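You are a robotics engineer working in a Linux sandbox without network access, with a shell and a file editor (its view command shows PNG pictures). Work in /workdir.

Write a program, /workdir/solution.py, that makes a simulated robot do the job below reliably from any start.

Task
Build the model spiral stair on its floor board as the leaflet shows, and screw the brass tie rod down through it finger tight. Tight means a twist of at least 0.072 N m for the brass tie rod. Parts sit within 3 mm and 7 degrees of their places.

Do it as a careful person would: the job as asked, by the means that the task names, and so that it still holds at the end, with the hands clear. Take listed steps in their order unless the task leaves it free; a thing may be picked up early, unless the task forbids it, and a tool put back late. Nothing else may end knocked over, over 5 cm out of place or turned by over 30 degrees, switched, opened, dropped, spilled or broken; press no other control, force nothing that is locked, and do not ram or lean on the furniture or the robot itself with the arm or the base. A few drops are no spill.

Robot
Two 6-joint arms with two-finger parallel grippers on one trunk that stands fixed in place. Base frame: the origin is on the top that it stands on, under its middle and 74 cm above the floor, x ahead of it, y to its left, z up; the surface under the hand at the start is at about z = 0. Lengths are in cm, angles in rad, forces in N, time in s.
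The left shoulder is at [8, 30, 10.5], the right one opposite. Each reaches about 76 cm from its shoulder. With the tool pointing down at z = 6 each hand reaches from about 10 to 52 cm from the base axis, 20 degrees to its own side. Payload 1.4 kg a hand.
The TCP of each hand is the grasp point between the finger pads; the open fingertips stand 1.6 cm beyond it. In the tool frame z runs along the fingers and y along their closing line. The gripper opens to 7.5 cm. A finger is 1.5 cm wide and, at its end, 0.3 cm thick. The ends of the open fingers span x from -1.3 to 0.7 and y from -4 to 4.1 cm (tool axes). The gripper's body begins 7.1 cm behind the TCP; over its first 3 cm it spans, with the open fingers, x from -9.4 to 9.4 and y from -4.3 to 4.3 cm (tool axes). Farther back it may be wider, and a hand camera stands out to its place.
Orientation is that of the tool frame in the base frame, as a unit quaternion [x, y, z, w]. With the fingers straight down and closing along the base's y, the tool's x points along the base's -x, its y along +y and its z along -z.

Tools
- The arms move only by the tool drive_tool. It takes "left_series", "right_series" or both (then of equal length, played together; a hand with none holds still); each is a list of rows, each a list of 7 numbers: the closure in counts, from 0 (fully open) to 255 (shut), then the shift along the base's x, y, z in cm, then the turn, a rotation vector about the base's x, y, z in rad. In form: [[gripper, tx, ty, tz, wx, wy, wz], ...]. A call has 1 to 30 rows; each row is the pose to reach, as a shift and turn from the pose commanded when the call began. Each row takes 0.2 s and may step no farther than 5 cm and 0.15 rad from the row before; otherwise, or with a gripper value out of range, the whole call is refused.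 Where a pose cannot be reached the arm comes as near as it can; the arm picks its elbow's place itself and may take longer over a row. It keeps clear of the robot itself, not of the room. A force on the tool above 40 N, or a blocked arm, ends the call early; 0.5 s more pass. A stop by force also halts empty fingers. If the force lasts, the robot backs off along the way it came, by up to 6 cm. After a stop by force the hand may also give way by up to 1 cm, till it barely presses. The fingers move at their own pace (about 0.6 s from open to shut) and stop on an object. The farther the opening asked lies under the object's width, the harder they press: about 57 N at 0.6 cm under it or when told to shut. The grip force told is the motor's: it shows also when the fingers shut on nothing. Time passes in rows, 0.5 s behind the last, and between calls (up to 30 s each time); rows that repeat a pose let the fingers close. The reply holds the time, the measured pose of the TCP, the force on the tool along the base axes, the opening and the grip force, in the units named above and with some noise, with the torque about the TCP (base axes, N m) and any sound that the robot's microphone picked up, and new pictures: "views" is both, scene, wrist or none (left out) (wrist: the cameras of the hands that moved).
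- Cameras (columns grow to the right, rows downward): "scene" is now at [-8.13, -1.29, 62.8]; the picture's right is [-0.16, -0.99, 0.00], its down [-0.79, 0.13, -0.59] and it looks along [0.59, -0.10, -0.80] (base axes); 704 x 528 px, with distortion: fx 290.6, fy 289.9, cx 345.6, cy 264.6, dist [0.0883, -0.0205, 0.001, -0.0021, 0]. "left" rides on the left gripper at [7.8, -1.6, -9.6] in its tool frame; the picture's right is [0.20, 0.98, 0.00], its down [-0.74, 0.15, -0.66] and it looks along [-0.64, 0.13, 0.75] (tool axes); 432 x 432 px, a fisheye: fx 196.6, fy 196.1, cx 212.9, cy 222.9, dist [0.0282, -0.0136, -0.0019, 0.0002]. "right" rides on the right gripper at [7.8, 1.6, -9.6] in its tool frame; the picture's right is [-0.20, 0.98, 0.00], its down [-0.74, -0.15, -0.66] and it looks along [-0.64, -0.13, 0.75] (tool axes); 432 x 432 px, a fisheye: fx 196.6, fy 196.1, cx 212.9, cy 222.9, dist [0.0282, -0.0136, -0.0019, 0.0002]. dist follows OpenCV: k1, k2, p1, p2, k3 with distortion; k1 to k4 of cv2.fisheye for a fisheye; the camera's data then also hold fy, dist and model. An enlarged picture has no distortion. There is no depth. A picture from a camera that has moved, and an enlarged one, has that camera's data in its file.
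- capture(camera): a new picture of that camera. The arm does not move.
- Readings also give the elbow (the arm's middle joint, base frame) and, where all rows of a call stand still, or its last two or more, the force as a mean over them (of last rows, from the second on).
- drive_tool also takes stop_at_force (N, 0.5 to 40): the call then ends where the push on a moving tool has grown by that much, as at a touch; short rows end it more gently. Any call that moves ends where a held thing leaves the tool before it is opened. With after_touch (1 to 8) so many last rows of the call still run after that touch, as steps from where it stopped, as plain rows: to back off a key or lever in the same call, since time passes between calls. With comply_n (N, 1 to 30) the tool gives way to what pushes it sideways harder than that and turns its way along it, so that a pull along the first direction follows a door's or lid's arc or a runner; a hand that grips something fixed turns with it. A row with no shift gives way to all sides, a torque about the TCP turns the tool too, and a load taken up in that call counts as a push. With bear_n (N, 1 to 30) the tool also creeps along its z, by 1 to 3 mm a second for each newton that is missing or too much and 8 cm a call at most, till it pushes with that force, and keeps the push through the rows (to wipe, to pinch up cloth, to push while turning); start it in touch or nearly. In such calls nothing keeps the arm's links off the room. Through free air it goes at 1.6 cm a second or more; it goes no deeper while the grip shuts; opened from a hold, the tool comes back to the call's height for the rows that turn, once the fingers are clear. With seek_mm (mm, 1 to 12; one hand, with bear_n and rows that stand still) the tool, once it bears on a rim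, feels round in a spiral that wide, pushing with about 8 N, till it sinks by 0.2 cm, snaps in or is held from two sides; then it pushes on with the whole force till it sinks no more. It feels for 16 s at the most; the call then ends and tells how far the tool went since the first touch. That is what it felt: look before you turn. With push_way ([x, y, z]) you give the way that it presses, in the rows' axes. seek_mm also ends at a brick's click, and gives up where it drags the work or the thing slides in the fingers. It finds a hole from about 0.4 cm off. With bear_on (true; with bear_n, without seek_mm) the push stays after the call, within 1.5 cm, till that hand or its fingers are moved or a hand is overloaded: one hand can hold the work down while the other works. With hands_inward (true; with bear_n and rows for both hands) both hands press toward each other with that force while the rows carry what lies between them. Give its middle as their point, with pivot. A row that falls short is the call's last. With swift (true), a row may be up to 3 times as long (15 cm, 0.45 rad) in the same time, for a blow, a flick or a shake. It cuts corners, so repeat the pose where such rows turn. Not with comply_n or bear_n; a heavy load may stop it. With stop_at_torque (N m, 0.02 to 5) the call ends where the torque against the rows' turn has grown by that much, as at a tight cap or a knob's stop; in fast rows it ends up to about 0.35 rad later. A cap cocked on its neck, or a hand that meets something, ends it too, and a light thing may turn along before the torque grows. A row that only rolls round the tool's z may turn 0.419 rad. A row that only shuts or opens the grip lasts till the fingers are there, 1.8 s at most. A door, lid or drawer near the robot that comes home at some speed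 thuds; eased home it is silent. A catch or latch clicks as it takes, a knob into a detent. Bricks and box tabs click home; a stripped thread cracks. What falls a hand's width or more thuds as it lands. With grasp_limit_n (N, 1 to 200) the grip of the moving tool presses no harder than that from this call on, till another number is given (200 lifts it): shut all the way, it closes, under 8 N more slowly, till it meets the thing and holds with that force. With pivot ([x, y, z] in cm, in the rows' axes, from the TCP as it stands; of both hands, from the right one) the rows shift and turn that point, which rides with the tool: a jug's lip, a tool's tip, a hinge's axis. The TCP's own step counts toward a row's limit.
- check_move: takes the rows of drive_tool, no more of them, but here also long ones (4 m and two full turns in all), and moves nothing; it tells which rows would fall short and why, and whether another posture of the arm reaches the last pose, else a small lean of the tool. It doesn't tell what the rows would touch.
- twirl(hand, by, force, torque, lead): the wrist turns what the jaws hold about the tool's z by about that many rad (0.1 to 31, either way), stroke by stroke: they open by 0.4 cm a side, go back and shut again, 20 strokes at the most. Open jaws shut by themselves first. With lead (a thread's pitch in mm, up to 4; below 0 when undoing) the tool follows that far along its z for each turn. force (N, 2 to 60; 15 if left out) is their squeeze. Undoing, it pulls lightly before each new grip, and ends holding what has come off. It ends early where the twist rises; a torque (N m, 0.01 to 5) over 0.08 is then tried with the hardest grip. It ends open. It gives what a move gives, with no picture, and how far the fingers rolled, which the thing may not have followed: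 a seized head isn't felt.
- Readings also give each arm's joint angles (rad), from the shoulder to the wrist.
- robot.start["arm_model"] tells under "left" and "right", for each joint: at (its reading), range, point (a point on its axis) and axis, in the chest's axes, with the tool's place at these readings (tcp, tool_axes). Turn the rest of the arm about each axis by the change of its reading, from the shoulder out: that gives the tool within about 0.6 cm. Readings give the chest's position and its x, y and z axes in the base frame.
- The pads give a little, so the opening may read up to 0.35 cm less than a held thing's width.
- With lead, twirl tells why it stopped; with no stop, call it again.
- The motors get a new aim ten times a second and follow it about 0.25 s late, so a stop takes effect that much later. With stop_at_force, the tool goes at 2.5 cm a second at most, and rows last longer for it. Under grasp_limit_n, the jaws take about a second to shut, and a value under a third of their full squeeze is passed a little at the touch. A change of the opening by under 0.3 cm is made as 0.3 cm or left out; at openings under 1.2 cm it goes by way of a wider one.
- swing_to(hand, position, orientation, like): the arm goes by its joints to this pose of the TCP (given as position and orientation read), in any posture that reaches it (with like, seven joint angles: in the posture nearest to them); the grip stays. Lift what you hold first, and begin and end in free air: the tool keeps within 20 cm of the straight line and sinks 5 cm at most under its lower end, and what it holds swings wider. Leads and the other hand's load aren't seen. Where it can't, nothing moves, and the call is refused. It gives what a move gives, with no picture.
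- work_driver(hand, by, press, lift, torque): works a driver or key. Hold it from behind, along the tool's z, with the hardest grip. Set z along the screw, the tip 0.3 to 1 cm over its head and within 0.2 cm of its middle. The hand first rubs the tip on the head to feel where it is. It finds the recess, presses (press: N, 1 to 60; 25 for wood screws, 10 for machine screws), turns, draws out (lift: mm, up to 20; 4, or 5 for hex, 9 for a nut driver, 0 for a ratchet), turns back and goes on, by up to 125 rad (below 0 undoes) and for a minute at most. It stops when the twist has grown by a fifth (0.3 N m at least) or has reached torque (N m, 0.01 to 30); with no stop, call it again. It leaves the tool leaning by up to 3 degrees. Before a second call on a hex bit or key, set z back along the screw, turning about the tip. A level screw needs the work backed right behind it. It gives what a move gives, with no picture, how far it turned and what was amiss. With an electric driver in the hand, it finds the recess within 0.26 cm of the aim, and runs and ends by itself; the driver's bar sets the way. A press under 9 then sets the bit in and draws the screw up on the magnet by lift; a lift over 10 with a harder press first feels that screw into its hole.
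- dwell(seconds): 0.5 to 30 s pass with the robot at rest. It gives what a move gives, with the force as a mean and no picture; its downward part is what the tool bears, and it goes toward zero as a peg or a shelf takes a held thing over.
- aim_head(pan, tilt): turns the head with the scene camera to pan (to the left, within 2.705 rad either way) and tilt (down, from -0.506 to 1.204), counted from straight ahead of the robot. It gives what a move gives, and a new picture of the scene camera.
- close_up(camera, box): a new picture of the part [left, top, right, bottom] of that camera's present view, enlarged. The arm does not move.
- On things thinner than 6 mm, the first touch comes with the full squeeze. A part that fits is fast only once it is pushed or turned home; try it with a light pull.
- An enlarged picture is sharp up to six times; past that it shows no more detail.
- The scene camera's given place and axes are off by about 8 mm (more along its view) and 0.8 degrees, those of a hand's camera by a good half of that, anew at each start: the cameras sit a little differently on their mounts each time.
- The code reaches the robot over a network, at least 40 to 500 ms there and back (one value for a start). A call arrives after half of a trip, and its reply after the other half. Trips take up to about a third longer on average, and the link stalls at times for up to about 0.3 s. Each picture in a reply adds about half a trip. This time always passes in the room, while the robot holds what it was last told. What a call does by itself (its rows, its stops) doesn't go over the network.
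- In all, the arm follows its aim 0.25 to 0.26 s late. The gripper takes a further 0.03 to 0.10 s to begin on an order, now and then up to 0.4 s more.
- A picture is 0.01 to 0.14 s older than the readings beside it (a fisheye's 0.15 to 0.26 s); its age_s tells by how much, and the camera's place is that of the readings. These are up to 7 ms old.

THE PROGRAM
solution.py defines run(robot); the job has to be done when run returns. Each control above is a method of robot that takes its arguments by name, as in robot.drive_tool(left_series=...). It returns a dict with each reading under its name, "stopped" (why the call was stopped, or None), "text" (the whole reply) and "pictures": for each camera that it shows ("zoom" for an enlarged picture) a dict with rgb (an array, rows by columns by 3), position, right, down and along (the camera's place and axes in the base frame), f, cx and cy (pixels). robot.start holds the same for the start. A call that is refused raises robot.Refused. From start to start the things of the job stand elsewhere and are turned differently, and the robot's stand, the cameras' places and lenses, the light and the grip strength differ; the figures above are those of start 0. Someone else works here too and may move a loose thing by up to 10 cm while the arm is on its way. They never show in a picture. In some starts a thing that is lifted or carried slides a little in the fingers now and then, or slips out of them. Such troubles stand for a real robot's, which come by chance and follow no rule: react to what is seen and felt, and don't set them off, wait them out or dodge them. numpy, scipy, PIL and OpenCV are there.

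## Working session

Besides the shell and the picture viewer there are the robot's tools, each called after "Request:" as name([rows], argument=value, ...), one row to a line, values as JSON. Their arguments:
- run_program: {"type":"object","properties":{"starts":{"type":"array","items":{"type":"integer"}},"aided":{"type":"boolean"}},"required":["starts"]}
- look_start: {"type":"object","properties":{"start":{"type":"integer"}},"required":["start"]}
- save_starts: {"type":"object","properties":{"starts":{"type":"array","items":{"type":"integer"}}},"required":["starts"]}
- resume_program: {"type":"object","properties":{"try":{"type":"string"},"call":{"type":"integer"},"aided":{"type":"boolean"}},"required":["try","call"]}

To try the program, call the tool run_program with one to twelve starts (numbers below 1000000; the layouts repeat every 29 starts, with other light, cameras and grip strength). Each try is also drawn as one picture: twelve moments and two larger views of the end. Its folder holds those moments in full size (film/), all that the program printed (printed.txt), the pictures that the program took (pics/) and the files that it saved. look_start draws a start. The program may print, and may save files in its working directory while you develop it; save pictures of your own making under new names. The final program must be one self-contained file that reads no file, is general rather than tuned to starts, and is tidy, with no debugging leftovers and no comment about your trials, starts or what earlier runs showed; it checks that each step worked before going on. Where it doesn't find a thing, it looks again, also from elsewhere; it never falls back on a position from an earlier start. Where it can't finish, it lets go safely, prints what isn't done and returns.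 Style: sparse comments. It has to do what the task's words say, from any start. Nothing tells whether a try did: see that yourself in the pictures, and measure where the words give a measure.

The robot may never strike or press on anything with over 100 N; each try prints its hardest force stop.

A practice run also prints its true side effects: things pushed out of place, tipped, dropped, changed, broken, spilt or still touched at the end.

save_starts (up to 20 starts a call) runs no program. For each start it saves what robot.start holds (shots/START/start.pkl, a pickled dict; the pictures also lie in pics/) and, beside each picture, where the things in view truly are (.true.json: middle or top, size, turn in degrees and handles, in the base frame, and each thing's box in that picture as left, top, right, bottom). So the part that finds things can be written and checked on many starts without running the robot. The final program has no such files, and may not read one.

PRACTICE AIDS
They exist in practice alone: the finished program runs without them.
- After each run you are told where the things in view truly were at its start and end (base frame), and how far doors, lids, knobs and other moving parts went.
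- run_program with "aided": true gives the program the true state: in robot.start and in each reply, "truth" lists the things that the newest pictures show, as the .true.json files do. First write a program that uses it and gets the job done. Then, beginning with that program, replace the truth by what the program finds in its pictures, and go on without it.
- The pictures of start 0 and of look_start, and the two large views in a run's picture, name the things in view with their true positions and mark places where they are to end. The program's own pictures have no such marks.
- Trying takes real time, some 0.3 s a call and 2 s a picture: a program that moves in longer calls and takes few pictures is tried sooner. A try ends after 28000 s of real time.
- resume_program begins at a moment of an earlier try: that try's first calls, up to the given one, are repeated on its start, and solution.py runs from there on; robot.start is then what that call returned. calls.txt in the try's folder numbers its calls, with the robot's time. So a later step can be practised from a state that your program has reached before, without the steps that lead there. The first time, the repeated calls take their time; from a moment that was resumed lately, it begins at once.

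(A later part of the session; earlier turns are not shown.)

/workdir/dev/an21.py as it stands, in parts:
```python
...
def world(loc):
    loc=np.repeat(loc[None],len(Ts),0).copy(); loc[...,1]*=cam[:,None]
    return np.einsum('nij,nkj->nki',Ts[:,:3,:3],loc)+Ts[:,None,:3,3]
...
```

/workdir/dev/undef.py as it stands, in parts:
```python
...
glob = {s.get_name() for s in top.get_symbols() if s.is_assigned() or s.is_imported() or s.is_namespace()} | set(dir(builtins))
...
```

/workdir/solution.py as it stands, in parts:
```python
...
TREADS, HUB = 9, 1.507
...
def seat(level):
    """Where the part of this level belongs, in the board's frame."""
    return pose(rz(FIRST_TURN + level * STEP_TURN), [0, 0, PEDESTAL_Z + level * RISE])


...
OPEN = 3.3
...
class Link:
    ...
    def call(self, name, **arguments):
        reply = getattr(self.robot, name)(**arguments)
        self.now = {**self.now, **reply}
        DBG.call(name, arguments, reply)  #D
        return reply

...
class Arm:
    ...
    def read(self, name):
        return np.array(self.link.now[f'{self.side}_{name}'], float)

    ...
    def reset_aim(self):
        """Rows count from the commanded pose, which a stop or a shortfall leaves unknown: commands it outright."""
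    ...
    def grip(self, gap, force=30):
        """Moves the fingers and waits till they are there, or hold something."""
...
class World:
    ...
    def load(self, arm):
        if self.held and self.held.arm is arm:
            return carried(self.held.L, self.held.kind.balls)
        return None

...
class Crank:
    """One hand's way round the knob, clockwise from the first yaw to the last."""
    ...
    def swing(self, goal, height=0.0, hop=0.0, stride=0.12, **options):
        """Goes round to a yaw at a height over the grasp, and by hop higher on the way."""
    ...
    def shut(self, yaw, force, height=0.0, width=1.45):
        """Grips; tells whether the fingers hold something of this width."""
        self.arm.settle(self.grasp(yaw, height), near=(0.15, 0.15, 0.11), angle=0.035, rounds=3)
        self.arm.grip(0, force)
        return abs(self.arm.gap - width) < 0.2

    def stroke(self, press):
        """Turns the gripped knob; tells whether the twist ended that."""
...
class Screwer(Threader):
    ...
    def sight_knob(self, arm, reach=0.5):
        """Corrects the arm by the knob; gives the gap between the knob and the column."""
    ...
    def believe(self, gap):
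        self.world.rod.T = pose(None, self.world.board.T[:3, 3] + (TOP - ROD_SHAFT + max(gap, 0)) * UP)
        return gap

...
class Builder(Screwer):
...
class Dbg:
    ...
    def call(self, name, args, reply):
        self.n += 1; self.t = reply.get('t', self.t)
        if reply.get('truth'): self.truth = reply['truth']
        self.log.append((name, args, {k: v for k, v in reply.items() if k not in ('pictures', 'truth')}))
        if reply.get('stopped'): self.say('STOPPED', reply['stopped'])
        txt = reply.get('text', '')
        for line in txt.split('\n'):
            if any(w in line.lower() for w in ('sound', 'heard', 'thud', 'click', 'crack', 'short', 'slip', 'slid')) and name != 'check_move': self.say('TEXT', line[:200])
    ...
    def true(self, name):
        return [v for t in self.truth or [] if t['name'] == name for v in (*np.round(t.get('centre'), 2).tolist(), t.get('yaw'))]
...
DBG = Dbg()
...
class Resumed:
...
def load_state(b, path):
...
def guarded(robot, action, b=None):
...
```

```bash
cd /workdir; sed -n 1355,1500p runs/051_start154/log.txt | cut -c1-230
```

```text
[995 1492s]     settle [-1.77  0.41  0.17  0.09  0.04  0.25]
[996 1495s]       pulse [ 0.    0.    0.    5.01 -7.85 -2.52] got [-1.58 -0.09  0.49  9.11 -6.54 -8.74] slack [ 0.    0.    0.   10.78 17.06 17.49]
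[996 1495s]     settle [ 0.06  1.13  0.33  0.06 -0.38 -0.18]
[998 1504s] STROKE 100 gap 0.039 grip 1.43 33.9 stopped False M [-0.12  0.05  0.09] [] [] []
[1002 1509s] sight knob [ 0.05 -0.    0.05] in hand [0.11 0.14 1.48] 0.667 0.793 innov [ 0.21  0.67 -0.07  0.11  0.47  0.01]
[1002 1509s]     settle [-1.39 -0.22  0.51 -0.19 -0.35  0.65]
[1004 1520s] STROKE 99 gap 0.035 grip 1.43 33.9 stopped False M [-0.1  -0.06  0.09] [] [] []
[1008 1525s] sight knob [ 0.04 -0.    0.05] in hand [0.15 0.21 1.54] 0.663 0.766 innov [ 0.25  0.03  0.2  -0.02 -0.09  0.15]
[1008 1525s]     settle [-1.93 -0.42 -0.29 -0.14  0.18  0.39]
[1009 1528s]       pulse [ 0.    0.    0.    8.2  -4.24 -4.39] got [ 0.17  0.    0.41  5.   -4.27  0.99] slack [ 0.    0.    0.    8.31 17.84 13.75]
[1009 1528s]     settle [-0.37 -0.3  -0.16 -0.15 -0.24  0.37]
[1011 1530s] STOPPED stopped in row 3 (right hand): the torque grew by the amount asked; the commanded pose is now the measured one
[1012 1531s] STROKE 7 gap 0.032 grip 1.43 37.7 stopped True M [-0.06  0.12  0.05] [] [] []
[1016 1533s] sight knob [-0.   -0.    0.06] in hand [0.07 0.37 1.5 ] 0.664 0.819 innov [ 0.62  0.02 -0.1  -0.06 -0.18 -0.25]
[1016 1533s]     settle [-3.63 -0.24  0.48  0.08  0.23  0.31]
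[1017 1536s]       pulse [  0.     0.     0.    12.12 -11.75  -2.56] got [ -3.87  -0.05   0.96  11.04 -10.37  -9.43] slack [ 0.    0.    0.   10.23 17.83 19.13]
[1017 1536s]     settle [-1.48  0.8   0.71 -0.06 -0.4  -0.08]
[1019 1539s] STOPPED stopped in row 4 (right hand): the torque grew by the amount asked; the commanded pose is now the measured one
[1020 1540s] STROKE 16 gap 0.043 grip 1.43 31.6 stopped True M [ 0.    0.03 -0.03] [] [] []
[1022 1544s] route right 1 [[23.0, -53.0, 25.0]]
[1026 1550s]    detect False floor board 0.81 [31.02 -9.2  -0.28 -3.27  1.43 -0.21] 0.482 1473
[1026 1550s]    detect True floor board 0.713 [31.02 -9.2  -0.28 -3.27  1.43 -0.21] 0.482 1473
[1027 1550s]    detect False floor board 0.863 [31.04 -9.2  -0.25 -3.72  1.06 -0.1 ] 0.531 1460
[1027 1550s]    detect True floor board 0.778 [31.06 -9.21 -0.27 -3.68  1.07 -0.11] 0.518 1436
[1028 1550s]    detect False floor board 0.833 [31.14 -9.22 -0.33 -3.71  0.84 -0.08] 0.498 1561
[1028 1550s]    detect True floor board 0.728 [31.12 -9.22 -0.31 -3.64  0.87 -0.09] 0.501 1566
[1029 1550s]    detect False floor board 0.753 [31.12 -9.12 -0.    2.56 -0.05 -0.03] 0.838 1046
[1029 1550s]    detect True floor board 0.674 [31.12 -9.12 -0.    2.56 -0.05 -0.03] 0.838 1046
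[1029 1550s] floor board [31.12 -9.12 -0.    2.56 -0.05 -0.03] 1.592
[1030 1550s] board alone [31.13 -9.12 -0.02  2.55 -0.03  0.  ] 0.976
[1031 1550s] stack level 9 [-0.71 -0.94 -0.   -0.01  0.02 -8.59] 0.818 428
[1032 1550s]    watch [31.03 -9.22 16.6  53.39 -0.24  0.01] 0.738 674
[1032 1550s] rod in column [0.02 0.07 2.28 0.   0.01 0.03] 0.975 51
[1032 1550s] parts []
[1032 1550s] STATE 1032
[1032 1550s] turn plan -4.384 right 0.4 [100.   0.]
[1032 1550s] route right 1 [[30.0, -11.0, 24.0]]
[1036 1562s] sight knob [-0.01  0.02  0.03] in hand [ 0.93 -0.03  5.93] 0.738 0.872 innov [ 0.07  0.1   0.26  0.15 -0.14 -0.25]
[1039 1566s] sight knob [-0.02  0.03  0.03] in hand [0.33 0.07 1.96] 0.754 0.853 innov [ 0.98 -0.7   0.18 -0.15  0.04  0.06]
[1042 1570s] sight knob [0.01 0.04 0.01] in hand [ 0.42 -0.16  2.04] 0.791 0.773 innov [-0.08  0.3   0.04 -0.14  0.21  0.73]
[1045 1574s] sight knob [-0.01  0.03  0.02] in hand [0.45 0.01 2.09] 0.802 0.841 innov [-0.27  0.13  0.42  0.08 -0.04  0.03]
[1048 1577s] sight knob [-0.   -0.    0.07] in hand [0.44 0.24 2.08] 0.814 0.873 innov [ 0.87 -1.15  0.9   0.3  -0.19 -1.35]
[1051 1581s] sight knob [-0.    0.    0.06] in hand [0.26 0.54 2.24] 0.783 0.832 innov [ 4.43 -1.1   0.49 -0.02 -0.11  0.06]
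[1054 1586s] sight knob [0.01 0.03 0.02] in hand [ 0.25 -0.35  1.44] 0.806 0.737 innov [-0.93  1.52 -0.47 -0.2  -0.01  0.07]
[1054 1586s]     settle [-1.14 -3.51  0.72  0.24  0.23 -0.37]
[1055 1589s]       pulse [-5.64 -3.98  0.   11.34  0.    1.85] got [-9.43 -4.83  1.5   5.52 -1.33  1.81] slack [14.64 22.28  0.   10.88  0.   15.07]
[1055 1589s]     settle [-1.45 -0.04 -0.08  0.23  0.09  0.24]
[1057 1592s] STOPPED stopped in row 5 (right hand): the held thing left the tool; the commanded pose is now the measured one
[1058 1593s] SETBACK stopped in row 5 (right hand): the held thing left the tool; the commanded pose is now the measured one send:873 < follow:909 < swing:2487 < straighten:2615 < advance:2649 < proceed:2682 < work:2705
[1058 1593s] STATE 1058
[1061 1598s] route right 1 [[23.0, -53.0, 25.0]]
[1065 1602s]    detect False floor board 0.831 [31.16 -9.12 -0.08  2.53 -0.35 -0.18] 0.783 2429
[1065 1602s]    detect True floor board 0.722 [31.16 -9.12 -0.08  2.53 -0.35 -0.18] 0.783 2429
[1065 1602s] floor board [31.16 -9.12 -0.08  2.53 -0.35 -0.18] 1.614
[1066 1602s] board alone [31.12 -9.12  0.    2.67 -0.01 -0.01] 0.988
[1067 1602s] stack level 9 [-0.89 -0.66 -0.   -0.07  0.03 -8.25] 0.828 434
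[1068 1602s]    watch [31.01 -9.19 16.6  53.89 -0.24  0.12] 0.766 698
[1068 1602s] rod in column [0.02 0.04 2.29 0.   0.   0.02] 1.0 53
[1068 1602s] parts []
[1068 1602s] turn plan -4.157 right 0.5 [100.   0.]
[1068 1602s] route right 1 [[29.0, -11.0, 24.0]]
[1072 1611s] sight knob [-0.    0.01  0.02] in hand [ 0.3  -0.2   6.09] 0.73 0.837 innov [-1.55  0.36 -0.58  0.2   0.01  0.39]
[1075 1616s] sight knob [-0.01  0.01  0.04] in hand [0.38 0.18 1.78] 0.756 0.821 innov [ 0.91 -0.99 -0.32 -0.13  0.06 -0.01]
[1078 1620s] sight knob [0.   0.02 0.03] in hand [ 0.24 -0.14  1.99] 0.803 0.797 innov [-1.92  0.92 -1.05  0.03  0.17  0.59]
[1081 1623s] sight knob [-0.    0.01  0.02] in hand [ 0.38 -0.    2.09] 0.803 0.803 innov [-0.82 -0.3  -0.39  0.01 -0.1   0.19]
[1084 1626s] sight knob [ 0.   -0.    0.04] in hand [0.34 0.03 1.93] 0.756 0.852 innov [ 0.04 -0.59  0.11  0.09  0.04  0.29]
[1087 1630s] sight knob [0.01 0.   0.04] in hand [0.36 0.15 1.98] 0.802 0.848 innov [ 0.12 -0.07 -0.56  0.11  0.08  0.37]
[1090 1635s] sight knob [0.01 0.02 0.03] in hand [ 0.13 -0.11  1.36] 0.81 0.688 innov [-0.07 -0.43 -0.81 -0.18  0.13  0.05]
[1090 1635s]     settle [-0.84 -1.1   1.63  0.21 -0.36 -0.32]
[1091 1638s]       pulse [ 0.   -5.99  0.    3.68  1.8   3.66] got [ -0.01 -11.71   0.8    0.26   0.25   1.22] slack [ 0.   21.77  0.   14.37 13.68 15.09]
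[1091 1638s]     settle [ 0.05 -0.18 -1.61 -0.25  0.08 -0.25]
[1092 1639s]       pulse [0.   4.98 0.   2.64 1.57 2.81] got [ 0.19 10.62 -0.38  4.09  1.84  2.16] slack [ 0.   20.35  0.   17.79 16.68 16.55]
[1092 1639s]     settle [-0.18 -0.18  1.61  0.35 -0.43 -0.12]
[1093 1641s]       pulse [ 0.   -5.33  0.    0.    0.    2.77] got [ 0.19 -0.79 -0.13  0.05  0.35  6.03] slack [ 0.   18.33  0.    0.    0.   16.95]
[1095 1647s] SLACKENED 99.903 1.36
[1099 1653s] sight knob [0.01 0.03 0.03] in hand [ 0.12 -0.11  1.58] 0.8 0.675 innov [-0.77  1.72 -0.1  -0.01 -0.06 -0.29]
[1099 1653s]     settle [ 0.37 -1.18 -0.18  0.25  0.08  0.12]
[1101 1660s] SLACKENED 98.995 1.45
[1105 1665s] sight knob [0.   0.03 0.04] in hand [0.19 0.12 1.55] 0.785 0.824 innov [ 0.29  0.11  0.21  0.09 -0.11 -0.15]
[1105 1665s]     settle [-0.36  1.16 -0.4   0.08  0.05  0.09]
[1107 1673s] SLACKENED 99.425 1.43
[1111 1676s] sight knob [-0.03  0.03  0.04] in hand [-0.06  0.07  1.55] 0.783 0.873 innov [ 0.19 -0.48 -0.06 -0.16 -0.02 -0.98]
[1112 1679s]     settle [ 0.19  0.5   1.6  -0.2  -0.15 -0.21]
[1113 1681s]       pulse [ 0.   -4.35  0.   -3.44  0.    3.18] got [ 0.72 -0.5  -0.14 -0.6   0.61  6.94] slack [ 0.   21.06  0.   20.65  0.   14.99]
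[1113 1681s]     settle [ 0.44  0.1   1.36 -0.34 -0.22  0.12]
[1114 1682s]       pulse [ 0.   -3.74  0.   -2.74  0.   -3.69] got [ 0.52 -9.64  0.18 -6.72 -0.77 -7.09] slack [ 0.   24.91  0.   23.65  0.   15.01]
[1114 1682s]     settle [-0.19 -0.35 -1.99 -0.82  0.63 -0.29]
[1115 1684s]       pulse [0.   5.67 0.   3.79 1.85 2.59] got [-0.52  3.9   0.35  7.2   6.76  1.26] slack [ 0.   16.97  0.   16.92 16.52 12.74]
[1118 1686s] sight twist floor board -0.009 0.886
[1118 1686s] sight twist landing -6.854 0.95
[1118 1686s] STRAIGHTEN from 50.06 by 6.845 1.91
[1120 1688s] sight twist floor board 0.207 0.813
[1120 1688s] sight twist landing -5.557 0.944
[1120 1688s] STRAIGHTEN from 54.954 by 5.764 1.89
[1122 1690s] sight twist floor board 0.1 0.858
[1122 1690s] sight twist landing -5.777 0.96
[1122 1690s] STRAIGHTEN from 59.632 by 5.877 1.89
[1124 1693s] sight twist floor board 0.507 0.825
[1124 1693s] sight twist landing -4.821 0.941
[1124 1693s] STRAIGHTEN from 64.652 by 5.328 1.89
[1125 1695s] STRAIGHTENED 69.576 1.89
[1127 1699s] route right 1 [[23.0, -53.0, 25.0]]
[1131 1705s]    detect False floor board 0.816 [31.15 -9.13 -0.08  2.86 -0.21 -0.09] 0.728 2277
[1131 1705s]    detect True floor board 0.706 [31.15 -9.13 -0.08  2.86 -0.22 -0.09] 0.729 2286
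[1131 1705s] floor board [31.15 -9.13 -0.08  2.86 -0.21 -0.09] 1.544
[1132 1705s] board alone [31.1  -9.13  0.    2.81  0.02 -0.03] 0.988
[1133 1705s] stack level 9 [-0.5  -0.59 -0.   -0.04 -0.01 -5.53] 0.836 422
[1134 1705s]    watch [31.01 -9.21 16.6  56.5  -0.26  0.11] 0.756 683
[1134 1705s] rod in column [0.02 0.05 2.28 0.   0.01 0.02] 1.0 54
[1134 1705s] parts []
[1134 1705s] STATE 1134
[1134 1705s] turn plan -4.007 right 0.5 [100.   0.]
[1134 1705s] route right 1 [[29.0, -11.0, 24.0]]
[1138 1714s] sight knob [-0.01  0.02  0.02] in hand [ 0.39 -0.17  5.97] 0.736 0.855 innov [-1.14  1.24 -0.35  0.14 -0.15  1.22]
[1141 1718s] sight knob [-0.01  0.01  0.03] in hand [ 0.35 -0.04  1.97] 0.78 0.793 innov [ 0.2  -0.56  0.3  -0.12 -0.05  0.07]
[1144 1722s] sight knob [0.   0.01 0.03] in hand [ 0.26 -0.24  2.07] 0.784 0.769 innov [-1.7   0.61 -0.39  0.03 -0.14  0.97]
[1147 1725s] sight knob [-0.01  0.01  0.02] in hand [ 0.29 -0.09  2.18] 0.793 0.82 innov [-0.76 -0.04 -0.18 -0.01 -0.18  0.24]
[1150 1729s] sight knob [-0.    0.    0.05] in hand [0.45 0.22 2.07] 0.768 0.79 innov [ 1.2  -1.3  -0.17 -0.    0.07  0.01]
[1153 1732s] sight knob [-0.01 -0.    0.04] in hand [0.52 0.15 1.99] 0.781 0.816 innov [-0.14  0.03 -0.1   0.01 -0.15  0.06]
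[1153 1732s] STATE crank
[1156 1735s] sight knob [-0.01 -0.    0.05] in hand [0.05 0.16 1.3 ] 0.793 0.791 innov [ 0.47 -0.29  0.05 -0.04  0.03 -0.08]
[1156 1735s]     settle [-1.5  -0.68  2.42  0.11 -0.02  0.35]
[1157 1738s]       pulse [  0.     0.   -10.07  14.2   -2.19  -3.83] got [ -0.32  -0.09 -11.97  14.15  -1.54   0.4 ] slack [ 0.    0.   23.5  14.88 18.66 12.97]
[1157 1738s]     settle [-0.28 -0.04 -0.49  0.11 -0.18  0.37]
[1159 1740s] STOPPED stopped in row 4 (right hand): the torque grew by the amount asked; the commanded pose is now the measured one
[1160 1740s] STROKE 6 gap 0.046 grip 1.43 34.5 stopped True M [-0.03  0.11  0.12] [] [] []
[1164 1743s] sight knob [-0.01  0.    0.05] in hand [0.09 0.18 1.4 ] 0.786 0.78 innov [-0.08 -0.02 -0.17  0.1  -0.02  0.01]
[1164 1743s]     settle [-1.75 -0.53  1.39 -0.16 -0.08  0.15]
[1165 1746s]       pulse [ 0.   -4.88  0.    5.45 -2.97 -1.29] got [-2.51 -0.71  0.61  5.33 -0.89 -1.4 ] slack [ 0.   21.38  0.   14.9  19.04 17.21]
[1165 1746s]     settle [-1.05  0.76  1.49 -0.04 -0.32  0.22]
[1166 1747s]       pulse [ 0.   -4.18  0.    0.   -6.61 -1.07] got [-0.16 -7.15 -0.19  0.49 -8.26 -9.1 ] slack [ 0.   23.87  0.    0.   20.29 17.15]
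[1166 1747s]     settle [-0.04  0.05 -0.99 -0.69 -0.01 -0.33]
[1168 1753s] STOPPED stopped in row 12 (right hand): the torque grew by the amount asked; the commanded pose is now the measured one
[1169 1754s] STROKE 49 gap 0.045 grip 1.43 31.6 stopped True M [0.01 0.06 0.03] [] [] []
[1173 1757s] sight knob [-0.02  0.    0.04] in hand [ 0.03 -0.08  1.55] 0.786 0.73 innov [-0.13 -0.59  0.27 -0.05  0.01 -0.01]
[1173 1757s]     settle [ 0.7   1.09  0.4   0.01 -0.12  0.55]
[1175 1761s] STOPPED stopped in row 3 (right hand): the torque grew by the amount asked; the commanded pose is now the measured one
[1176 1762s] STROKE 6 gap 0.039 grip 1.43 30.2 stopped True M [ 0.03 -0.01  0.06] [] [] []
[1178 1766s] route right 1 [[23.0, -53.0, 25.0]]
[1183 1773s]    detect False floor board 0.815 [31.11 -9.16 -0.14  1.9  -0.09 -0.15] 0.688 2132
[1183 1773s]    detect True floor board 0.716 [31.11 -9.16 -0.14  1.88 -0.09 -0.14] 0.695 2149
[1183 1773s] floor board [31.11 -9.16 -0.14  1.9  -0.09 -0.15] 1.503
[1184 1773s] board alone [31.07 -9.13 -0.01  2.76 -0.01 -0.01] 0.978
[1185 1773s] stack level 9 [-0.53 -0.66 -0.   -0.02  0.   -5.7 ] 0.828 413
[1186 1773s]    watch [30.99 -9.21 16.6  56.31 -0.24  0.09] 0.76 688
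[1186 1773s] rod in column [ 0.02  0.05  2.27 -0.    0.01  0.02] 0.98 49
```

```bash
cd /workdir; cat src/x_exp21.py src/x_exp22.py src/z_dbg.py; sed -n 995,1035p runs/051_start154/calls.txt | cut -c1-200; ls shots | head -50
```

```text
def run(robot):
    start, state = (117, '0687') if robot.start['t'] < 1200 else (125, '0808')
    b = Builder(Resumed(robot, start))
    load_state(b, f'/workdir/runs/044_start{start}/state_{state}.pkl')
    def action(b):
        for arm in b.arms:
            arm.aim = arm.joints; arm.reset_aim()
        DBG.patience = 4
        b.world.rod_drawn = b.world.tight = True; b.world.held = None
        b.wake = lambda: None
        print(b.work()); b.withdraw()
    guarded(robot, action, b)
def run(robot):
    start, state = (117, '0687') if robot.start['t'] < 1200 else (125, '0808')
    b = Builder(Resumed(robot, start))
    load_state(b, f'/workdir/runs/044_start{start}/state_{state}.pkl')
    def action(b):
        for arm in b.arms:
            arm.aim = arm.joints; arm.reset_aim()
        b.world.rod_drawn = b.world.tight = True; b.world.held = None
        b.survey()
        crank, gap = b.reach_knob(1.0)
        arm = crank.arm
        def slacken():
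            crank.swing(crank.last, hop=0.4); b.sight_knob(arm)
            crank.shut(crank.last, 40); crank.swing(crank.first, stride=0.09); arm.grip(OPEN, 20)
            crank.swing(crank.middle, hop=0.4); print('slackened; gap', b.sight_knob(arm))
        def trial(force, depth, by, stride):
            arm.line(crank.grasp(crank.middle, -depth), 0.7)
            crank.shut(crank.middle, force, -depth, 1.95)
            t0 = b.sight_twist(arm); y0 = crank.yaw
            crank.swing(crank.yaw + by, -depth, stride=stride)
            t1 = b.sight_twist(arm)
            print('force', force, 'depth', depth, 'stride', stride, 'hand', round(math.degrees(crank.yaw - y0), 1), 'twist', round(math.degrees(t0), 1), round(math.degrees(t1), 1), arm.gap, arm.read('gripper_force'), arm.read('wrist_torque'), arm.read('contact_force'))
            arm.grip(OPEN, 20)
            crank.swing(crank.middle, -depth)
            return t1
        slacken()
        t = trial(20, 1.03, -0.1, 0.11)
        t = trial(45, 1.03, -0.1 * np.sign(t), 0.03)
        t = trial(20, 1.35, -0.1 * np.sign(t), 0.03)
        arm.line(crank.grasp(crank.middle), 0.7)
        slacken()
        t = trial(20, 1.03, -0.1 * np.sign(t), 0.03)
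        t = trial(45, 1.03, -0.1 * np.sign(t), 0.03)
        t = trial(8, 1.03, -0.1 * np.sign(t), 0.03)
    guarded(robot, action, b)
import pickle, time, os
np.set_printoptions(precision=2, suppress=True, linewidth=220)
class Dbg:
    def __init__(self):
        self.log = []; self.n = 0; self.k = 0; self.t = 0; self.level = 2; self.data = []; self.truth = None; self.quiet = False; self.out = None; self.setbacks = []; self.patience = 99
    def call(self, name, args, reply):
        self.n += 1; self.t = reply.get('t', self.t)
        if reply.get('truth'): self.truth = reply['truth']
        self.log.append((name, args, {k: v for k, v in reply.items() if k not in ('pictures', 'truth')}))
        if reply.get('stopped'): self.say('STOPPED', reply['stopped'])
        txt = reply.get('text', '')
        for line in txt.split('\n'):
            if any(w in line.lower() for w in ('sound', 'heard', 'thud', 'click', 'crack', 'short', 'slip', 'slid')) and name != 'check_move': self.say('TEXT', line[:200])
    def say(self, *a, level=1):
        if level <= self.level:
            if self.out is None: self.out = open('log.txt', 'w', buffering=1)
            print(f'[{self.n} {self.t:.0f}s]', *[round(float(x), 3) if isinstance(x, (float, np.floating)) else x for x in a], file=self.out)
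    def draw(self, tag, views, bodies, hidden=()):
        if self.quiet: return
        ims = []
        for view in views:
            k = 1.5 if view.w < 500 else 1
            im = cv2.resize(np.clip(np.ascontiguousarray(view.rgb[:, :, ::-1]) * 1.15, 0, 255).astype(np.uint8), None, fx=k, fy=k, interpolation=cv2.INTER_CUBIC)
            for i, (S, T) in enumerate(bodies):
                c = contour(S, T, view, [b for j, b in enumerate(bodies) if j != i] + list(hidden), 5.0)
                if not c: continue
                uv = view.project(apply(T, c['local']))
                off, st = find_edges(view, uv, c['normal'], c['step'], 3)
                for u, o, s in zip(uv, off, st):
                    cv2.circle(im, tuple(np.round(((u + 0.5) * k - 0.5) * 16).astype(int)), 16, (0, 255, 0) if abs(o) < 1.3 and s > 7 else (255, 0, 255), -1, cv2.LINE_AA, 4)
            ims.append(im)
        H = max(i.shape[0] for i in ims)
        cv2.imwrite(f'd{self.n:04d}_{tag}.jpg', np.hstack([np.pad(i, ((0, H - i.shape[0]), (0, 0), (0, 0))) for i in ims]), [cv2.IMWRITE_JPEG_QUALITY, 88])
    def keep(self, tag, views, **info):
        vs = []
        for v in views:
            v = copy.copy(v); v.rgb = cv2.imencode('.png', np.clip(v.rgb, 0, 255).round().astype(np.uint8))[1]; vs.append(v.__dict__)
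        self.data.append((tag, self.n, vs, info))
    def anchor(self, arm, q, true):
        import sys
        self.data.append(('anchor', self.n, [], dict(side=arm.side, q=q, true=true, by=sys._getframe(2).f_code.co_name, miss=between(arm.links(q)[0], true))))
    def true(self, name):
        return [v for t in self.truth or [] if t['name'] == name for v in (*np.round(t.get('centre'), 2).tolist(), t.get('yaw'))]
    def where(self):
        import traceback, sys
        return ' < '.join(f'{f.name}:{f.lineno}' for f in traceback.extract_tb(sys.exc_info()[2])[::-1])
    def check(self, b):
        if not b.world.held: save_state(b, f'{self.n:04d}')
    def setback(self, b, trouble):
        self.setbacks.append(trouble[:50]); save_state(b, f'{self.n:04d}')
        if len(self.setbacks) >= self.patience: raise KeyboardInterrupt
    def save(self):
        pickle.dump((self.log, self.data), open('data.pkl', 'wb'))
DBG = Dbg()
def show(T): return np.r_[T[:3, 3], np.degrees([heading(T), math.atan2(T[0, 2], T[2, 2]), math.atan2(T[1, 2], T[2, 2])])]
U = np.array([10, 10, 10, 57.3, 57.3, 57.3])
class Resumed:
    def __init__(self, robot, start):
        self.r = robot
        first = pickle.load(open(f'/workdir/shots/{start}/start.pkl', 'rb'))
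        self.start = {**first, **robot.start, 'pictures': first['pictures']}
    def __getattr__(self, name): return getattr(self.r, name)
def save_state(b, tag):
    w = b.world
    th = lambda t: t and (t.kind.name, t.T)
    arms = [{k: ({**v.__dict__, 'rgb': None} if k == 'camera' and v else v) for k, v in a.__dict__.items() if k not in ('link', 'chain')} for a in b.arms]
    pickle.dump(dict(arms=arms, things={k: th(getattr(w, k)) for k in ('board', 'rod', 'stand', 'leaflet')}, parts=[th(p) for p in w.parts], held=w.held and (w.held.arm.side, th(w.held.thing), w.held.L), whole=w.whole and {**w.whole.__dict__, 'rgb': None}, rest={k: getattr(w, k) for k in ('stack', 'back', 'unseen', 'scene_fix')}), open(f'state_{tag}.pkl', 'wb'))
    DBG.say('STATE', tag, level=2)
def load_state(b, path):
    d = pickle.load(open(path, 'rb')); w = b.world
    kinds = {k.name: k for k in (TREAD, LANDING, BOARD, ROD, STAND, LEAFLET)}
    for a, s in zip(b.arms, d['arms']):
        a.__dict__.update(s); v = View.__new__(View); v.__dict__.update(s['camera']); a.camera = v
    for k, t in d['things'].items(): setattr(w, k, t and Thing(kinds[t[0]], t[1]))
    w.parts = [Thing(kinds[t[0]], t[1]) for t in d['parts']]
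    w.__dict__.update(d['rest'])
    if d.get('held'):
        side, t, L = d['held']; w.held = Hold(b.arms[side == 'right'], Thing(kinds[t[0]], t[1]), L)
    if d.get('whole'):
        w.whole = View.__new__(View); w.whole.__dict__.update(d['whole'])
def guarded(robot, action, b=None):
    t0 = time.time()
    b = b or Builder(robot)
    try:
        action(b)
    except BaseException as e:
        import traceback
        DBG.say(traceback.format_exc()); print('ERR', repr(e))
    finally:
        DBG.save()
        print('real', round(time.time() - t0), 'cpu', round(time.process_time()), 'stack', len(b.world.stack), 'tight', b.world.tight, 'twist', len(b.world.stack) > TREADS and round(math.degrees(b.world.twist), 1), b.straightened, DBG.setbacks)
995 1492.6 s close_up
996 1494.8 s drive_tool
997 1495.8 s drive_tool
998 1504.2 s drive_tool
999 1505.2 s drive_tool
1000 1509.3 s drive_tool
1001 1509.4 s capture
1002 1509.8 s close_up
1003 1511.7 s drive_tool
1004 1519.6 s drive_tool
1005 1520.6 s drive_tool
1006 1524.8 s drive_tool
1007 1524.8 s capture
1008 1525.2 s close_up
1009 1527.6 s drive_tool
1010 1528.6 s drive_tool
1011 1529.8 s drive_tool
1012 1530.6 s swing_to
1013 1531.5 s drive_tool
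1014 1533.1 s drive_tool
1015 1533.2 s capture
1016 1533.5 s close_up
1017 1535.7 s drive_tool
1018 1537.3 s drive_tool
1019 1539.4 s drive_tool
1020 1540.2 s swing_to
1021 1541.1 s drive_tool
1022 1543.9 s drive_tool
1023 1544.0 s check_move
1024 1550.2 s drive_tool
1025 1550.2 s capture
1026 1550.6 s close_up
1027 1552.0 s close_up
1028 1553.2 s close_up
1029 1554.7 s close_up
1030 1555.1 s close_up
1031 1555.3 s close_up
1032 1555.7 s close_up
1033 1556.6 s check_move
1034 1561.8 s drive_tool
1035 1561.8 s capture
0
1
10
102
105
11
117
12
125
13
14
15
16
17
18
19
2
20
21
22
23
24
25
26
27
28
3
4
5
6
7
8
9
```

```bash
cd /workdir; cat src/d_arm.py
```

```text
# ---------------------------------------------------------------- the arms

OPEN = 3.3


class Chain:
    """Closed-form kinematics of one arm, for single poses or arrays of them."""
    USED = [0, 1, 3, 4, 5, 6]
    MOTOR = np.array([-8.0, 0, 1.4])

    def __init__(self, model, chest):
        self.start = np.array(model['at'])[self.USED]
        self.lo, self.hi = np.array(model['range'])[self.USED].T
        points = np.array(model['point'])[self.USED] + chest
        axes = unit(np.array(model['axis'])[self.USED])
        tool = pose(ortho(np.array(model['tool_axes']).T), np.array(model['tcp']) + chest)
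        for j in range(6):
            R = rot(-axes[j] * self.start[j])
            back = pose(R, points[j] - R @ points[j])
            points[j:], axes[j:], tool = apply(back, points[j:]), axes[j:] @ R.T, back @ tool
        self.sign = round(axes[0, 2])
        self.base = points[0] * [1, 1, 0]
        self.shoulder = (points[1] - self.base) * [1, 0, 1]
        self.upper, self.fore = np.diff(points[1:4], axis=0) * [1, 0, 1]
        self.neck = (points[4] - points[3]) * UP
        self.zero = np.round(tool[:3, :3])
        self.offset = self.zero.T @ (tool[:3, 3] - points[3] - self.neck) * [1, 0, 1]

    def links(self, q):
        """Tool poses, and the places of shoulder, elbow, wrist pitch joint, wrist centre and the motor beside that."""
        q = np.asarray(q, float)
        R = rz(self.sign * q[..., 0])
        joints = [self.base + R @ self.shoulder]
        for j, link in enumerate((self.upper, self.fore, self.neck)):
            R = R @ about(1, q[..., j + 1])
            joints.append(joints[-1] + R @ link)
        joints.append(joints[3] + R @ self.MOTOR)
        R = R @ about(0, self.sign * q[..., 4]) @ about(1, q[..., 5]) @ self.zero
        T = np.zeros(q.shape[:-1] + (4, 4))
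        T[..., :3, :3], T[..., :3, 3], T[..., 3, 3] = R, joints[3] + R @ self.offset, 1
        return T, np.stack(joints, -2)

    def fk(self, q):
        return self.links(q)[0]

    def jacobian(self, q, held=np.eye(4)):
        T = self.fk(q + np.vstack([np.zeros(6), np.eye(6) * 1e-5])) @ held
        spin = T[1:, :3, :3] @ T[0, :3, :3].T
        return np.c_[T[1:, :3, 3] - T[0, :3, 3], spin[:, 2, 1], spin[:, 0, 2], spin[:, 1, 0]].T * 1e5

    def ik(self, T):
        """Elbow-up joint angles; NaN beyond the arm's length."""
        wrist = T[..., :3, 3] - T[..., :3, :3] @ self.offset - self.base
        swing = np.arctan2(wrist[..., 1], wrist[..., 0])
        M = rz(-swing) @ T[..., :3, :3] @ self.zero.T * self.sign
        pitch = np.arctan2(M[..., 0, 1], M[..., 2, 1]) % (2 * np.pi)
        x = np.hypot(wrist[..., 0], wrist[..., 1]) - self.shoulder[0] - self.neck[2] * np.sin(pitch)
        z = wrist[..., 2] - self.shoulder[2] - self.neck[2] * np.cos(pitch)
        a, b = np.linalg.norm(self.upper), np.linalg.norm(self.fore)
        with np.errstate(invalid='ignore'):
            bend = np.arccos((x * x + z * z - a * a - b * b) / (2 * a * b))
        lift = np.arctan2(x, z) - np.arctan2(b * np.sin(bend), a + b * np.cos(bend))
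        elbow = bend - math.atan2(self.fore[0], self.fore[2])
        return np.stack([self.sign * swing, lift, elbow, pitch - lift - elbow,
                         np.arccos(np.clip(M[..., 1, 1] * self.sign, -1, 1)),
                         np.arctan2(M[..., 1, 0], -M[..., 1, 2])], -1)

    def spare(self, q):
        """How far the joints are from their limits and from a stretched elbow."""
        room = np.minimum(q - self.lo, self.hi - q).min(-1)
        return np.nan_to_num(np.minimum(room, q[..., 2] - 0.45), nan=-1.0)


class Link:
    """The robot, with its latest readings."""

    def __init__(self, robot):
        self.robot, self.now = robot, robot.start
        self.white = {camera: table_colour(picture['rgb']) for camera, picture in robot.start['pictures'].items()}

    def call(self, name, **arguments):
        reply = getattr(self.robot, name)(**arguments)
        self.now = {**self.now, **reply}
        DBG.call(name, arguments, reply)  #D
        return reply

    def picture(self, camera, box=None):
        if box is None:
            picture = self.call('capture', camera=camera)['pictures'][camera]
        else:
            picture = self.call('close_up', camera=camera, box=[int(round(b)) for b in box])['pictures']['zoom']
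        return View(picture, self.white[camera])


class Arm:
    FRICTION = np.array([11, 17, 17, 14, 11, 11]) / 1000
    SCATTER = np.array([1.5, 2.5, 2.5, 1.7, 1.2, 1.2]) / 1000
    WRIST = np.array([0, 0, 0, 1, 1, 1])
    SUBSETS = np.array(list(itertools.product([0, 1], repeat=6)), float)

    def __init__(self, link, side):
        self.link, self.side = link, side
        self.chain = Chain(link.now['arm_model'][side], np.array(link.now['chest position']))
        self.aim, self.astray = self.chain.start.copy(), True
        self.closure = 0
        self.slack = np.array([self.FRICTION, self.FRICTION])
        self.mount = np.eye(4)
        self.camera = None
        self.barred, self.caution = [], 1.0
        self.forget()
        out = np.sign(self.chain.base[1]) * 0.95
        self.parked = self.chain.ik(pose(tool_axes(out, 0.45), self.chain.base + polar(29, out, 25)))

    def forget(self):
        """Drops all that sightings have told of the readings' errors."""
        self.postures, self.errors, self.acquainted = np.zeros((0, 6)), np.zeros((0, 6)), False

    def read(self, name):
        return np.array(self.link.now[f'{self.side}_{name}'], float)

    @property
    def gap(self):
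        return float(self.read('finger_gap'))

    @property
    def joints(self):
        """The coarse joint readings, sharpened by the finer reading of the tool's pose."""
        q = self.read('joint angles')[Chain.USED]
        told = pose(Rotation.from_quat(self.read('orientation')).as_matrix(), self.read('position'))
        weight = np.array([100, 100, 100, 1200, 1200, 1200.0])
        J = self.chain.jacobian(q) * weight[:, None]
        return q + np.linalg.solve(J.T @ J + 1500 ** 2 * np.eye(6), J.T @ (between(self.chain.fk(q), told) * weight))

    def error(self, q):
        """What the readings miss in these postures, as a shift and three wrist angles; near the last sighting, that rules."""
        if len(self.errors) == 0:
            return np.zeros(np.shape(q))
        apart = cdist(np.vstack([np.reshape(q, (-1, 6)), self.postures[-1]]), self.postures, 'sqeuclidean')
        weight = 1 / np.square(0.15 + apart)
        mean = weight @ self.errors / weight.sum(1, keepdims=True)
        return (mean + np.exp(-apart[:, -1:] / 0.6) * (self.errors[-1] - mean[-1]))[:-1].reshape(np.shape(q))

    def links(self, q, error=None):
        error = self.error(q) if error is None else error
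        T, joints = self.chain.links(q + error * self.WRIST)
        T[..., :3, 3] += error[..., :3]
        return T, joints + error[..., None, :3]

    @property
    def tool(self):
        return self.links(self.joints)[0]

    def solve(self, T):
        error = np.broadcast_to(self.error(self.joints), T.shape[:-2] + (6,))
        for _ in range(3):
            told = T.copy()
            told[..., :3, 3] -= error[..., :3]
            q = self.chain.ik(told) - error * self.WRIST
            error = self.error(np.nan_to_num(q))
        return q

    def jacobian(self, held=np.eye(4)):
        q = self.joints
        return self.chain.jacobian(q + self.error(q) * self.WRIST, held)

    def bent(self, turn):
        """The tool's pose if the wrist were off by this turn."""
        T, joints = self.links(self.joints)
        return pose(rot(turn), joints[3] - rot(turn) @ joints[3]) @ T

    def doubtful_tool(self):
        """The tool's pose as reckoned, and then as a bent wrist might have it."""
        return [self.bent(turn) for turn in np.vstack([np.zeros(3), ring(0.06, 0, 6), ring(0.11, 0, 10)])]

    def levelled(self, seen):
        """Where a thing seen in the tool's frame is, given that it stands on the table."""
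        return upright(self.bent(rotvec(onto((self.tool @ seen)[:3, 2], UP))) @ seen)

    def anchor(self, seen, known):
        """Notes the error of the readings, from a pose seen in the tool's frame whose true place is known."""
        q, true = self.joints, known @ inv(seen)
        error, spin = self.error(q), self.jacobian()[3:, 3:]
        DBG.anchor(self, q, true)  #D
        for _ in range(3):
            error[3:] += np.linalg.solve(spin, between(self.links(q, error)[0], true)[3:])
        error[:3] += between(self.links(q, error)[0], true)[:3]
        apart = np.abs(self.postures - q).max(1)
        others = apart > np.maximum(0.2, 0.4 * np.linalg.norm((self.errors - error)[:, :3], axis=1))
        self.postures, self.errors = np.vstack([self.postures[others], q]), np.vstack([self.errors[others], error])

    def body(self):
        return gripper_model(round(self.gap, 1)), np.eye(4)

    def rows(self, qs):
        origin = self.chain.fk(self.aim)
        return {self.side + '_series': [[int(self.closure)] + between(origin, T).tolist() for T in self.chain.fk(qs)]}

    def send(self, qs, **options):
        qs = np.vstack([self.aim, np.clip(qs, self.chain.lo + 0.004, self.chain.hi - 0.004)])
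        T = self.chain.fk(qs)
        steps = np.linalg.norm(np.reshape([between(A, B) for A, B in zip(T, T[1:])], (-1, 2, 3)), axis=2) / [4.5, 0.135]
        qs = np.vstack([np.linspace(a, b, 2 + int(step.max()))[1:] for a, b, step in zip(qs, qs[1:], steps)])
        for part in np.split(qs, range(30, len(qs), 30)):
            reply = self.link.call('drive_tool', **self.rows(part), **options)
            stopped, short = reply.get('stopped'), 'out of reach' in reply['text']
            self.aim = self.joints if stopped or short else part[-1]
            if stopped or short or self.astray:
                self.reset_aim()
            if stopped:
                raise Halted(stopped)
            if 'leant on' in reply['text'] or short and np.abs(self.joints - part[-1]).max() > 0.08:
                self.barred.append(part[-1])
                raise Halted('the arm fell short' if short else 'the arm touched something')

    def reset_aim(self):
        """Rows count from the commanded pose, which a stop or a shortfall leaves unknown: commands it outright."""
        q = np.clip(self.aim, self.chain.lo + 0.01, self.chain.hi - 0.01)
        T, self.astray = self.chain.fk(q), True
        with contextlib.suppress(self.link.robot.Refused):
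            self.link.call('swing_to', hand=self.side, position=T[:3, 3].tolist(), like=np.insert(q, 2, 0).tolist(),
                           orientation=Rotation.from_matrix(T[:3, :3]).as_quat().tolist())
            self.aim, self.astray = q, False

    def check(self, corners, play=0.0):
        """Asks whether the robot would let the arm pass through these postures, and stray from the last by some play;
        if not, plans keep away from that one."""
        corners = [self.aim] + list(corners)
        qs = np.vstack([np.linspace(a, b, 1 + min(4, 20 // len(corners)))[1:] for a, b in zip(corners, corners[1:])])
        strays = play * self.caution * np.diag([0.04, 0.025, 0.025, 0.04, 0.04, 0])[:5]
        qs = np.clip(np.vstack([qs, qs[-1] + strays, qs[-1] - strays]), self.chain.lo, self.chain.hi)
        text = self.link.call('check_move', **self.rows(qs))['text']
        if 'would meet' in text:
            DBG.say('check', len(qs), text[:160].replace('\n', ' | '))  #D
            self.barred.append(corners[-1])
            raise Barred('the robot is in its own way')

    def follow(self, qs, rest=True, **options):
        """Leads each joint along the path by its friction; with rest, the command then goes back to the path's end."""
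        qs = np.array(qs)
        before = self.joints
        way, lead = np.zeros(6), []
        for step, whole in zip(np.diff(np.vstack([before, qs]), axis=0), qs - before):
            way = np.where(np.abs(step) > 1e-3 / len(qs), np.sign(step), way)
            lead.append(way * np.where(way > 0, self.slack[0], self.slack[1]))
        rows = qs + lead
        self.send(np.vstack([rows, rows[-1], rows[-1]] + [qs[-1]] * rest), **options)
        return way

    def path(self, corners, speed):
        """Rows through these joint angles, eased in and out."""
        corners = np.array(corners)
        dense = np.vstack([np.linspace(a, b, 12)[:-1] for a, b in zip(corners, corners[1:])] + [corners[-1]])
        T = self.chain.fk(dense)
        turn = np.linalg.norm(np.diff(T[:, :3, :3], axis=0), axis=(1, 2)) / math.sqrt(2)
        shift = np.linalg.norm(np.diff(T[:, :3, 3], axis=0), axis=1)
        length = np.r_[0, np.cumsum(np.maximum(shift / speed, turn / min(0.1, 0.04 * speed)) + 1e-9)]
        count = int(math.ceil(length[-1] + min(2.0, length[-1])))
        pace = np.minimum(np.minimum(np.arange(1, count + 1), np.arange(count, 0, -1)), 3.0)
        at = np.cumsum(pace) / pace.sum() * length[-1]
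        return np.stack([np.interp(at, length, column) for column in dense.T], 1)

    def line(self, goal, speed=2.0):
        start = self.tool
        d = between(start, goal)
        qs = self.solve(np.array([nudge(start, d * s) for s in np.linspace(0, 1, 7)[1:]]))
        if self.chain.spare(qs).min() < -0.005:
            raise Halted('out of reach')
        self.follow(self.path(np.vstack([self.joints, qs]), speed))

    def travel(self, corners, speed=3.5):
        corners = [self.joints] + list(corners)
        self.follow(np.vstack([self.path(leg, speed) for leg in zip(corners, corners[1:])]))

    def settle(self, goal, held=np.eye(4), near=(0.05, 0.05, 0.08), angle=0.014, rounds=5):
        """Creeps up on a pose of the tool, or of what it holds, with short pulses of as few joints as will do; gives what is left."""
        weight = 1 / np.r_[near, np.broadcast_to(angle, 3)]
        for _ in range(rounds):
            q = self.joints
            miss = between(self.tool @ held, goal) * weight
            DBG.say('    settle', miss / weight * [10, 10, 10, 57, 57, 57], level=2)  #D
            if np.abs(miss).max() < 1:
                break
            J = self.jacobian(held) * weight[:, None]
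            Js = J * self.SUBSETS[:, None]
            steps = np.linalg.solve(Js.transpose(0, 2, 1) @ Js + 400 * np.eye(6), (miss @ Js)[..., None])[..., 0]
            cost = np.square(miss - steps @ J.T).sum(1) + self.SUBSETS @ np.square(J * self.SCATTER).sum(0)
            cost += 1e6 * ((steps < 0) & (q + steps < self.chain.lo) | (steps > 0) & (q + steps > self.chain.hi)).any(1)
            step = steps[1 + cost[1:].argmin()]
            step[np.abs(step) < 1e-3] = 0
            self.pulse(q, step / max(1, np.abs(step).sum() / 0.08))
        return between(self.tool @ held, goal)

    def dip(self, held):
        """The joint step that lowers what is held by 1 cm with the shoulder alone, and the shift and turn it gives."""
        column = self.jacobian(held)[:, 1]
        return np.eye(6)[1] / -column[2], column / -column[2]

    def lower(self, held, depth):
        """Lowers (or raises) by the shoulder alone: friction keeps the other joints, and so the line, steady."""
        q, step = self.joints, self.dip(held)[0] * depth
        self.follow([q + step * share for share in (0.5, 1)])
        DBG.say('      lower', depth, step * 1000, 'got', (self.joints - q) * 1000, level=2)  #D

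    def pulse(self, q, step):
        way = self.follow([q + step])
        moved = (self.joints - q) * way
        DBG.say('      pulse', step * 1000, 'got', (self.joints - q) * 1000, 'slack', np.where(way > 0, self.slack[0], self.slack[1]) * np.abs(way) * 1000, level=2)  #D
        short = np.abs(step) - moved
        short = np.where(moved < 7e-4, np.maximum(short, 0.003), 0.6 * short)
        self.slack += np.array([way > 0, way < 0]) * np.clip(short, -0.006, 0.006)
        self.slack = np.clip(self.slack, 0.4 * self.FRICTION, 2 * self.FRICTION)

    def grip(self, gap, force=30):
        """Moves the fingers and waits till they are there, or hold something."""
        self.closure = int(np.clip(round(255 * (1 - gap / 7.5)), 0, 255))
        q = self.joints
        for _ in range(4):
            self.send([q] * 2, grasp_limit_n=force)
            if abs(self.gap - gap) < 0.25 or gap < self.gap and self.read('gripper_force') > 0.6 * force:
                break

    def look(self, points=None, margin=1.15):
        """A picture of the hand camera in the tool's frame, enlarged to take in these points of that frame."""
        box = None
        if points is not None:
            uv = self.camera.project(points)
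            middle = (uv.min(0) + uv.max(0)) / 2 - self.camera.c
            least = 36 * math.cos(min(np.linalg.norm(middle / self.camera.f), 0.95)) ** 2
            half = np.clip(np.ptp(uv, axis=0).max() * margin / 2, least, 130)
            while np.linalg.norm(np.abs(middle) + half) > 1.07 * self.camera.f[0]:
                middle *= 0.99
            middle = np.clip(middle + self.camera.c, half, self.camera.w - half)
            box = np.r_[middle - half, middle + half]
        view = self.link.picture(self.side, box)
        return view.moved(self.mount @ inv(self.chain.fk(self.joints)))

    def closer(self, points, margin=1.15):
        """As look, but in the base frame."""
        return self.look(apply(inv(self.tool), points), margin).moved(self.tool)

    def calibrate(self):
        """Finds where the camera really sits, from the fingers in its pictures."""
        self.camera = self.look()
        for gap, reach in ((None, 1.0), (OPEN, 0.2)):
            if gap is None:
                views = [self.camera]
            else:
                self.grip(gap)
                views = [self.look(), self.look(block([-3, 0.4], [-gap / 2 - 0.5, gap / 2 + 0.5], [-2, 1.6]))]
            F, share, _ = fit(*self.body(), views, (), reach, None, (1, 1, 1, 0.004, 0.004, 0.004))
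            DBG.say('mount', self.side, between(np.eye(4), F) * [1, 1, 1, 57, 57, 57], share)  #D
            if share > 0.5:
                self.mount, self.camera = inv(F) @ self.mount, self.camera.moved(inv(F))
```

Request:
save_starts(starts=[154])

```text
shots/154: start.pkl, pics/000_scene.true.json, pics/000_right.true.json, pics/000_left.true.json
```

```bash
cd /workdir; cat > src/x_exp23.py <<'EOF'
def run(robot):
    b = Builder(Resumed(robot, 154))
    load_state(b, '/workdir/runs/051_start154/state_1032.pkl')
    def truth(tag, arm):
        b.link.call('capture', camera='scene')
        ts = DBG.truth or []
        rod = DBG.true('brass tie rod')
        parts = sorted([(round(t['centre'][2], 2), round(t.get('yaw', 0), 1)) for t in ts if t['name'].startswith('stair') and 'board' not in t['name']])
        print(tag, 'rod', rod, 'board', DBG.true('stair floor board'), parts, 'gap', arm.gap, arm.read('gripper_force'), arm.read('wrist_torque'))
    def action(b):
        for arm in b.arms:
            arm.aim = arm.joints; arm.reset_aim()
        b.link = b.arms[0].link
        b.world.rod_drawn = True; b.world.held = None
        b.world.stack = [seat(level) for level in range(TREADS + 1)]
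        b.believe(0.04)
        arm = b.arms[1]
        crank = Crank(b.world, arm, 0.5, np.radians([100, 0]))
        truth('begin', arm)
        print([t for t in DBG.truth if 'rod' in t['name']])
        for k in range(3):
            crank.swing(crank.first, hop=0.4)
            b.believe(b.sight_knob(arm))
            truth('over', arm)
            crank.shut(crank.first, 40)
            truth('shut', arm)
            stopped = crank.stroke(0)
            truth(f'stroke {stopped} {math.degrees(crank.first - crank.yaw):.0f}', arm)
            arm.grip(OPEN, 20)
            truth('open', arm)
        for force in (40, 200, 200):
            crank.swing(crank.last, hop=0.4); b.sight_knob(arm)
            crank.shut(crank.last, min(force, 58))
            truth(f'shut {force}', arm)
            try:
                crank.swing(crank.first, stride=0.09)
            except Halted as e: print(e)
            truth(f'slackened {math.degrees(crank.yaw - crank.last):.0f}', arm)
            arm.grip(OPEN, 20)
    guarded(robot, action, b)
EOF
./build.sh x_exp23.py; python3 dev/undef.py solution.py | grep -v "unused local"; grep -n "link" src/f_2moves.py | head; python3 - <<'EOF'
import json,glob
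f=sorted(glob.glob('/workdir/shots/1/pics/*scene*.true.json'))
print(f); d=json.load(open(f[0])); print([ (t) for t in (d if isinstance(d,list) else d.get('things',d))][:3])
EOF
```

```text
unused globals ['os', 'run', 'standing_grasps']
unused methods []
5:        self.link = Link(robot)
6:        self.world = World(self.link)
17:        self.link.call('aim_head', pan=0, tilt=1.0)
27:        DBG.say('route', arm.side, len(route), arm.links(route)[0][:, :3, 3].round(0).tolist())  #D
151:        self.link.call('aim_head', pan=self.rng.uniform(-0.4, 0.4), tilt=self.rng.uniform(0.85, 1.15))
['/workdir/shots/1/pics/000_scene.true.json']
[{'name': 'stair floor board', 'centre': [34.3, 4.5, 3.2], 'size': [18.0, 18.0, 6.3], 'yaw': -96.0, 'tilt': 0, 'foot_top_z': [0.0, 6.3], 'box': [359, 184, 466, 284]}, {'name': 'stair tread', 'centre': [15.9, 17.3, 3.3], 'size': [7.2, 3.2, 6.7], 'yaw': -27.0, 'tilt': 0, 'foot_top_z': [0.0, 6.7], 'box': [317, 260, 346, 299]}, {'name': 'stair tread', 'centre': [44.2, 33.5, 3.3], 'size': [7.2, 3.2, 6.7], 'yaw': 93.0, 'tilt': 0, 'foot_top_z': [0.0, 6.7], 'box': [298, 160, 328, 186]}]
```

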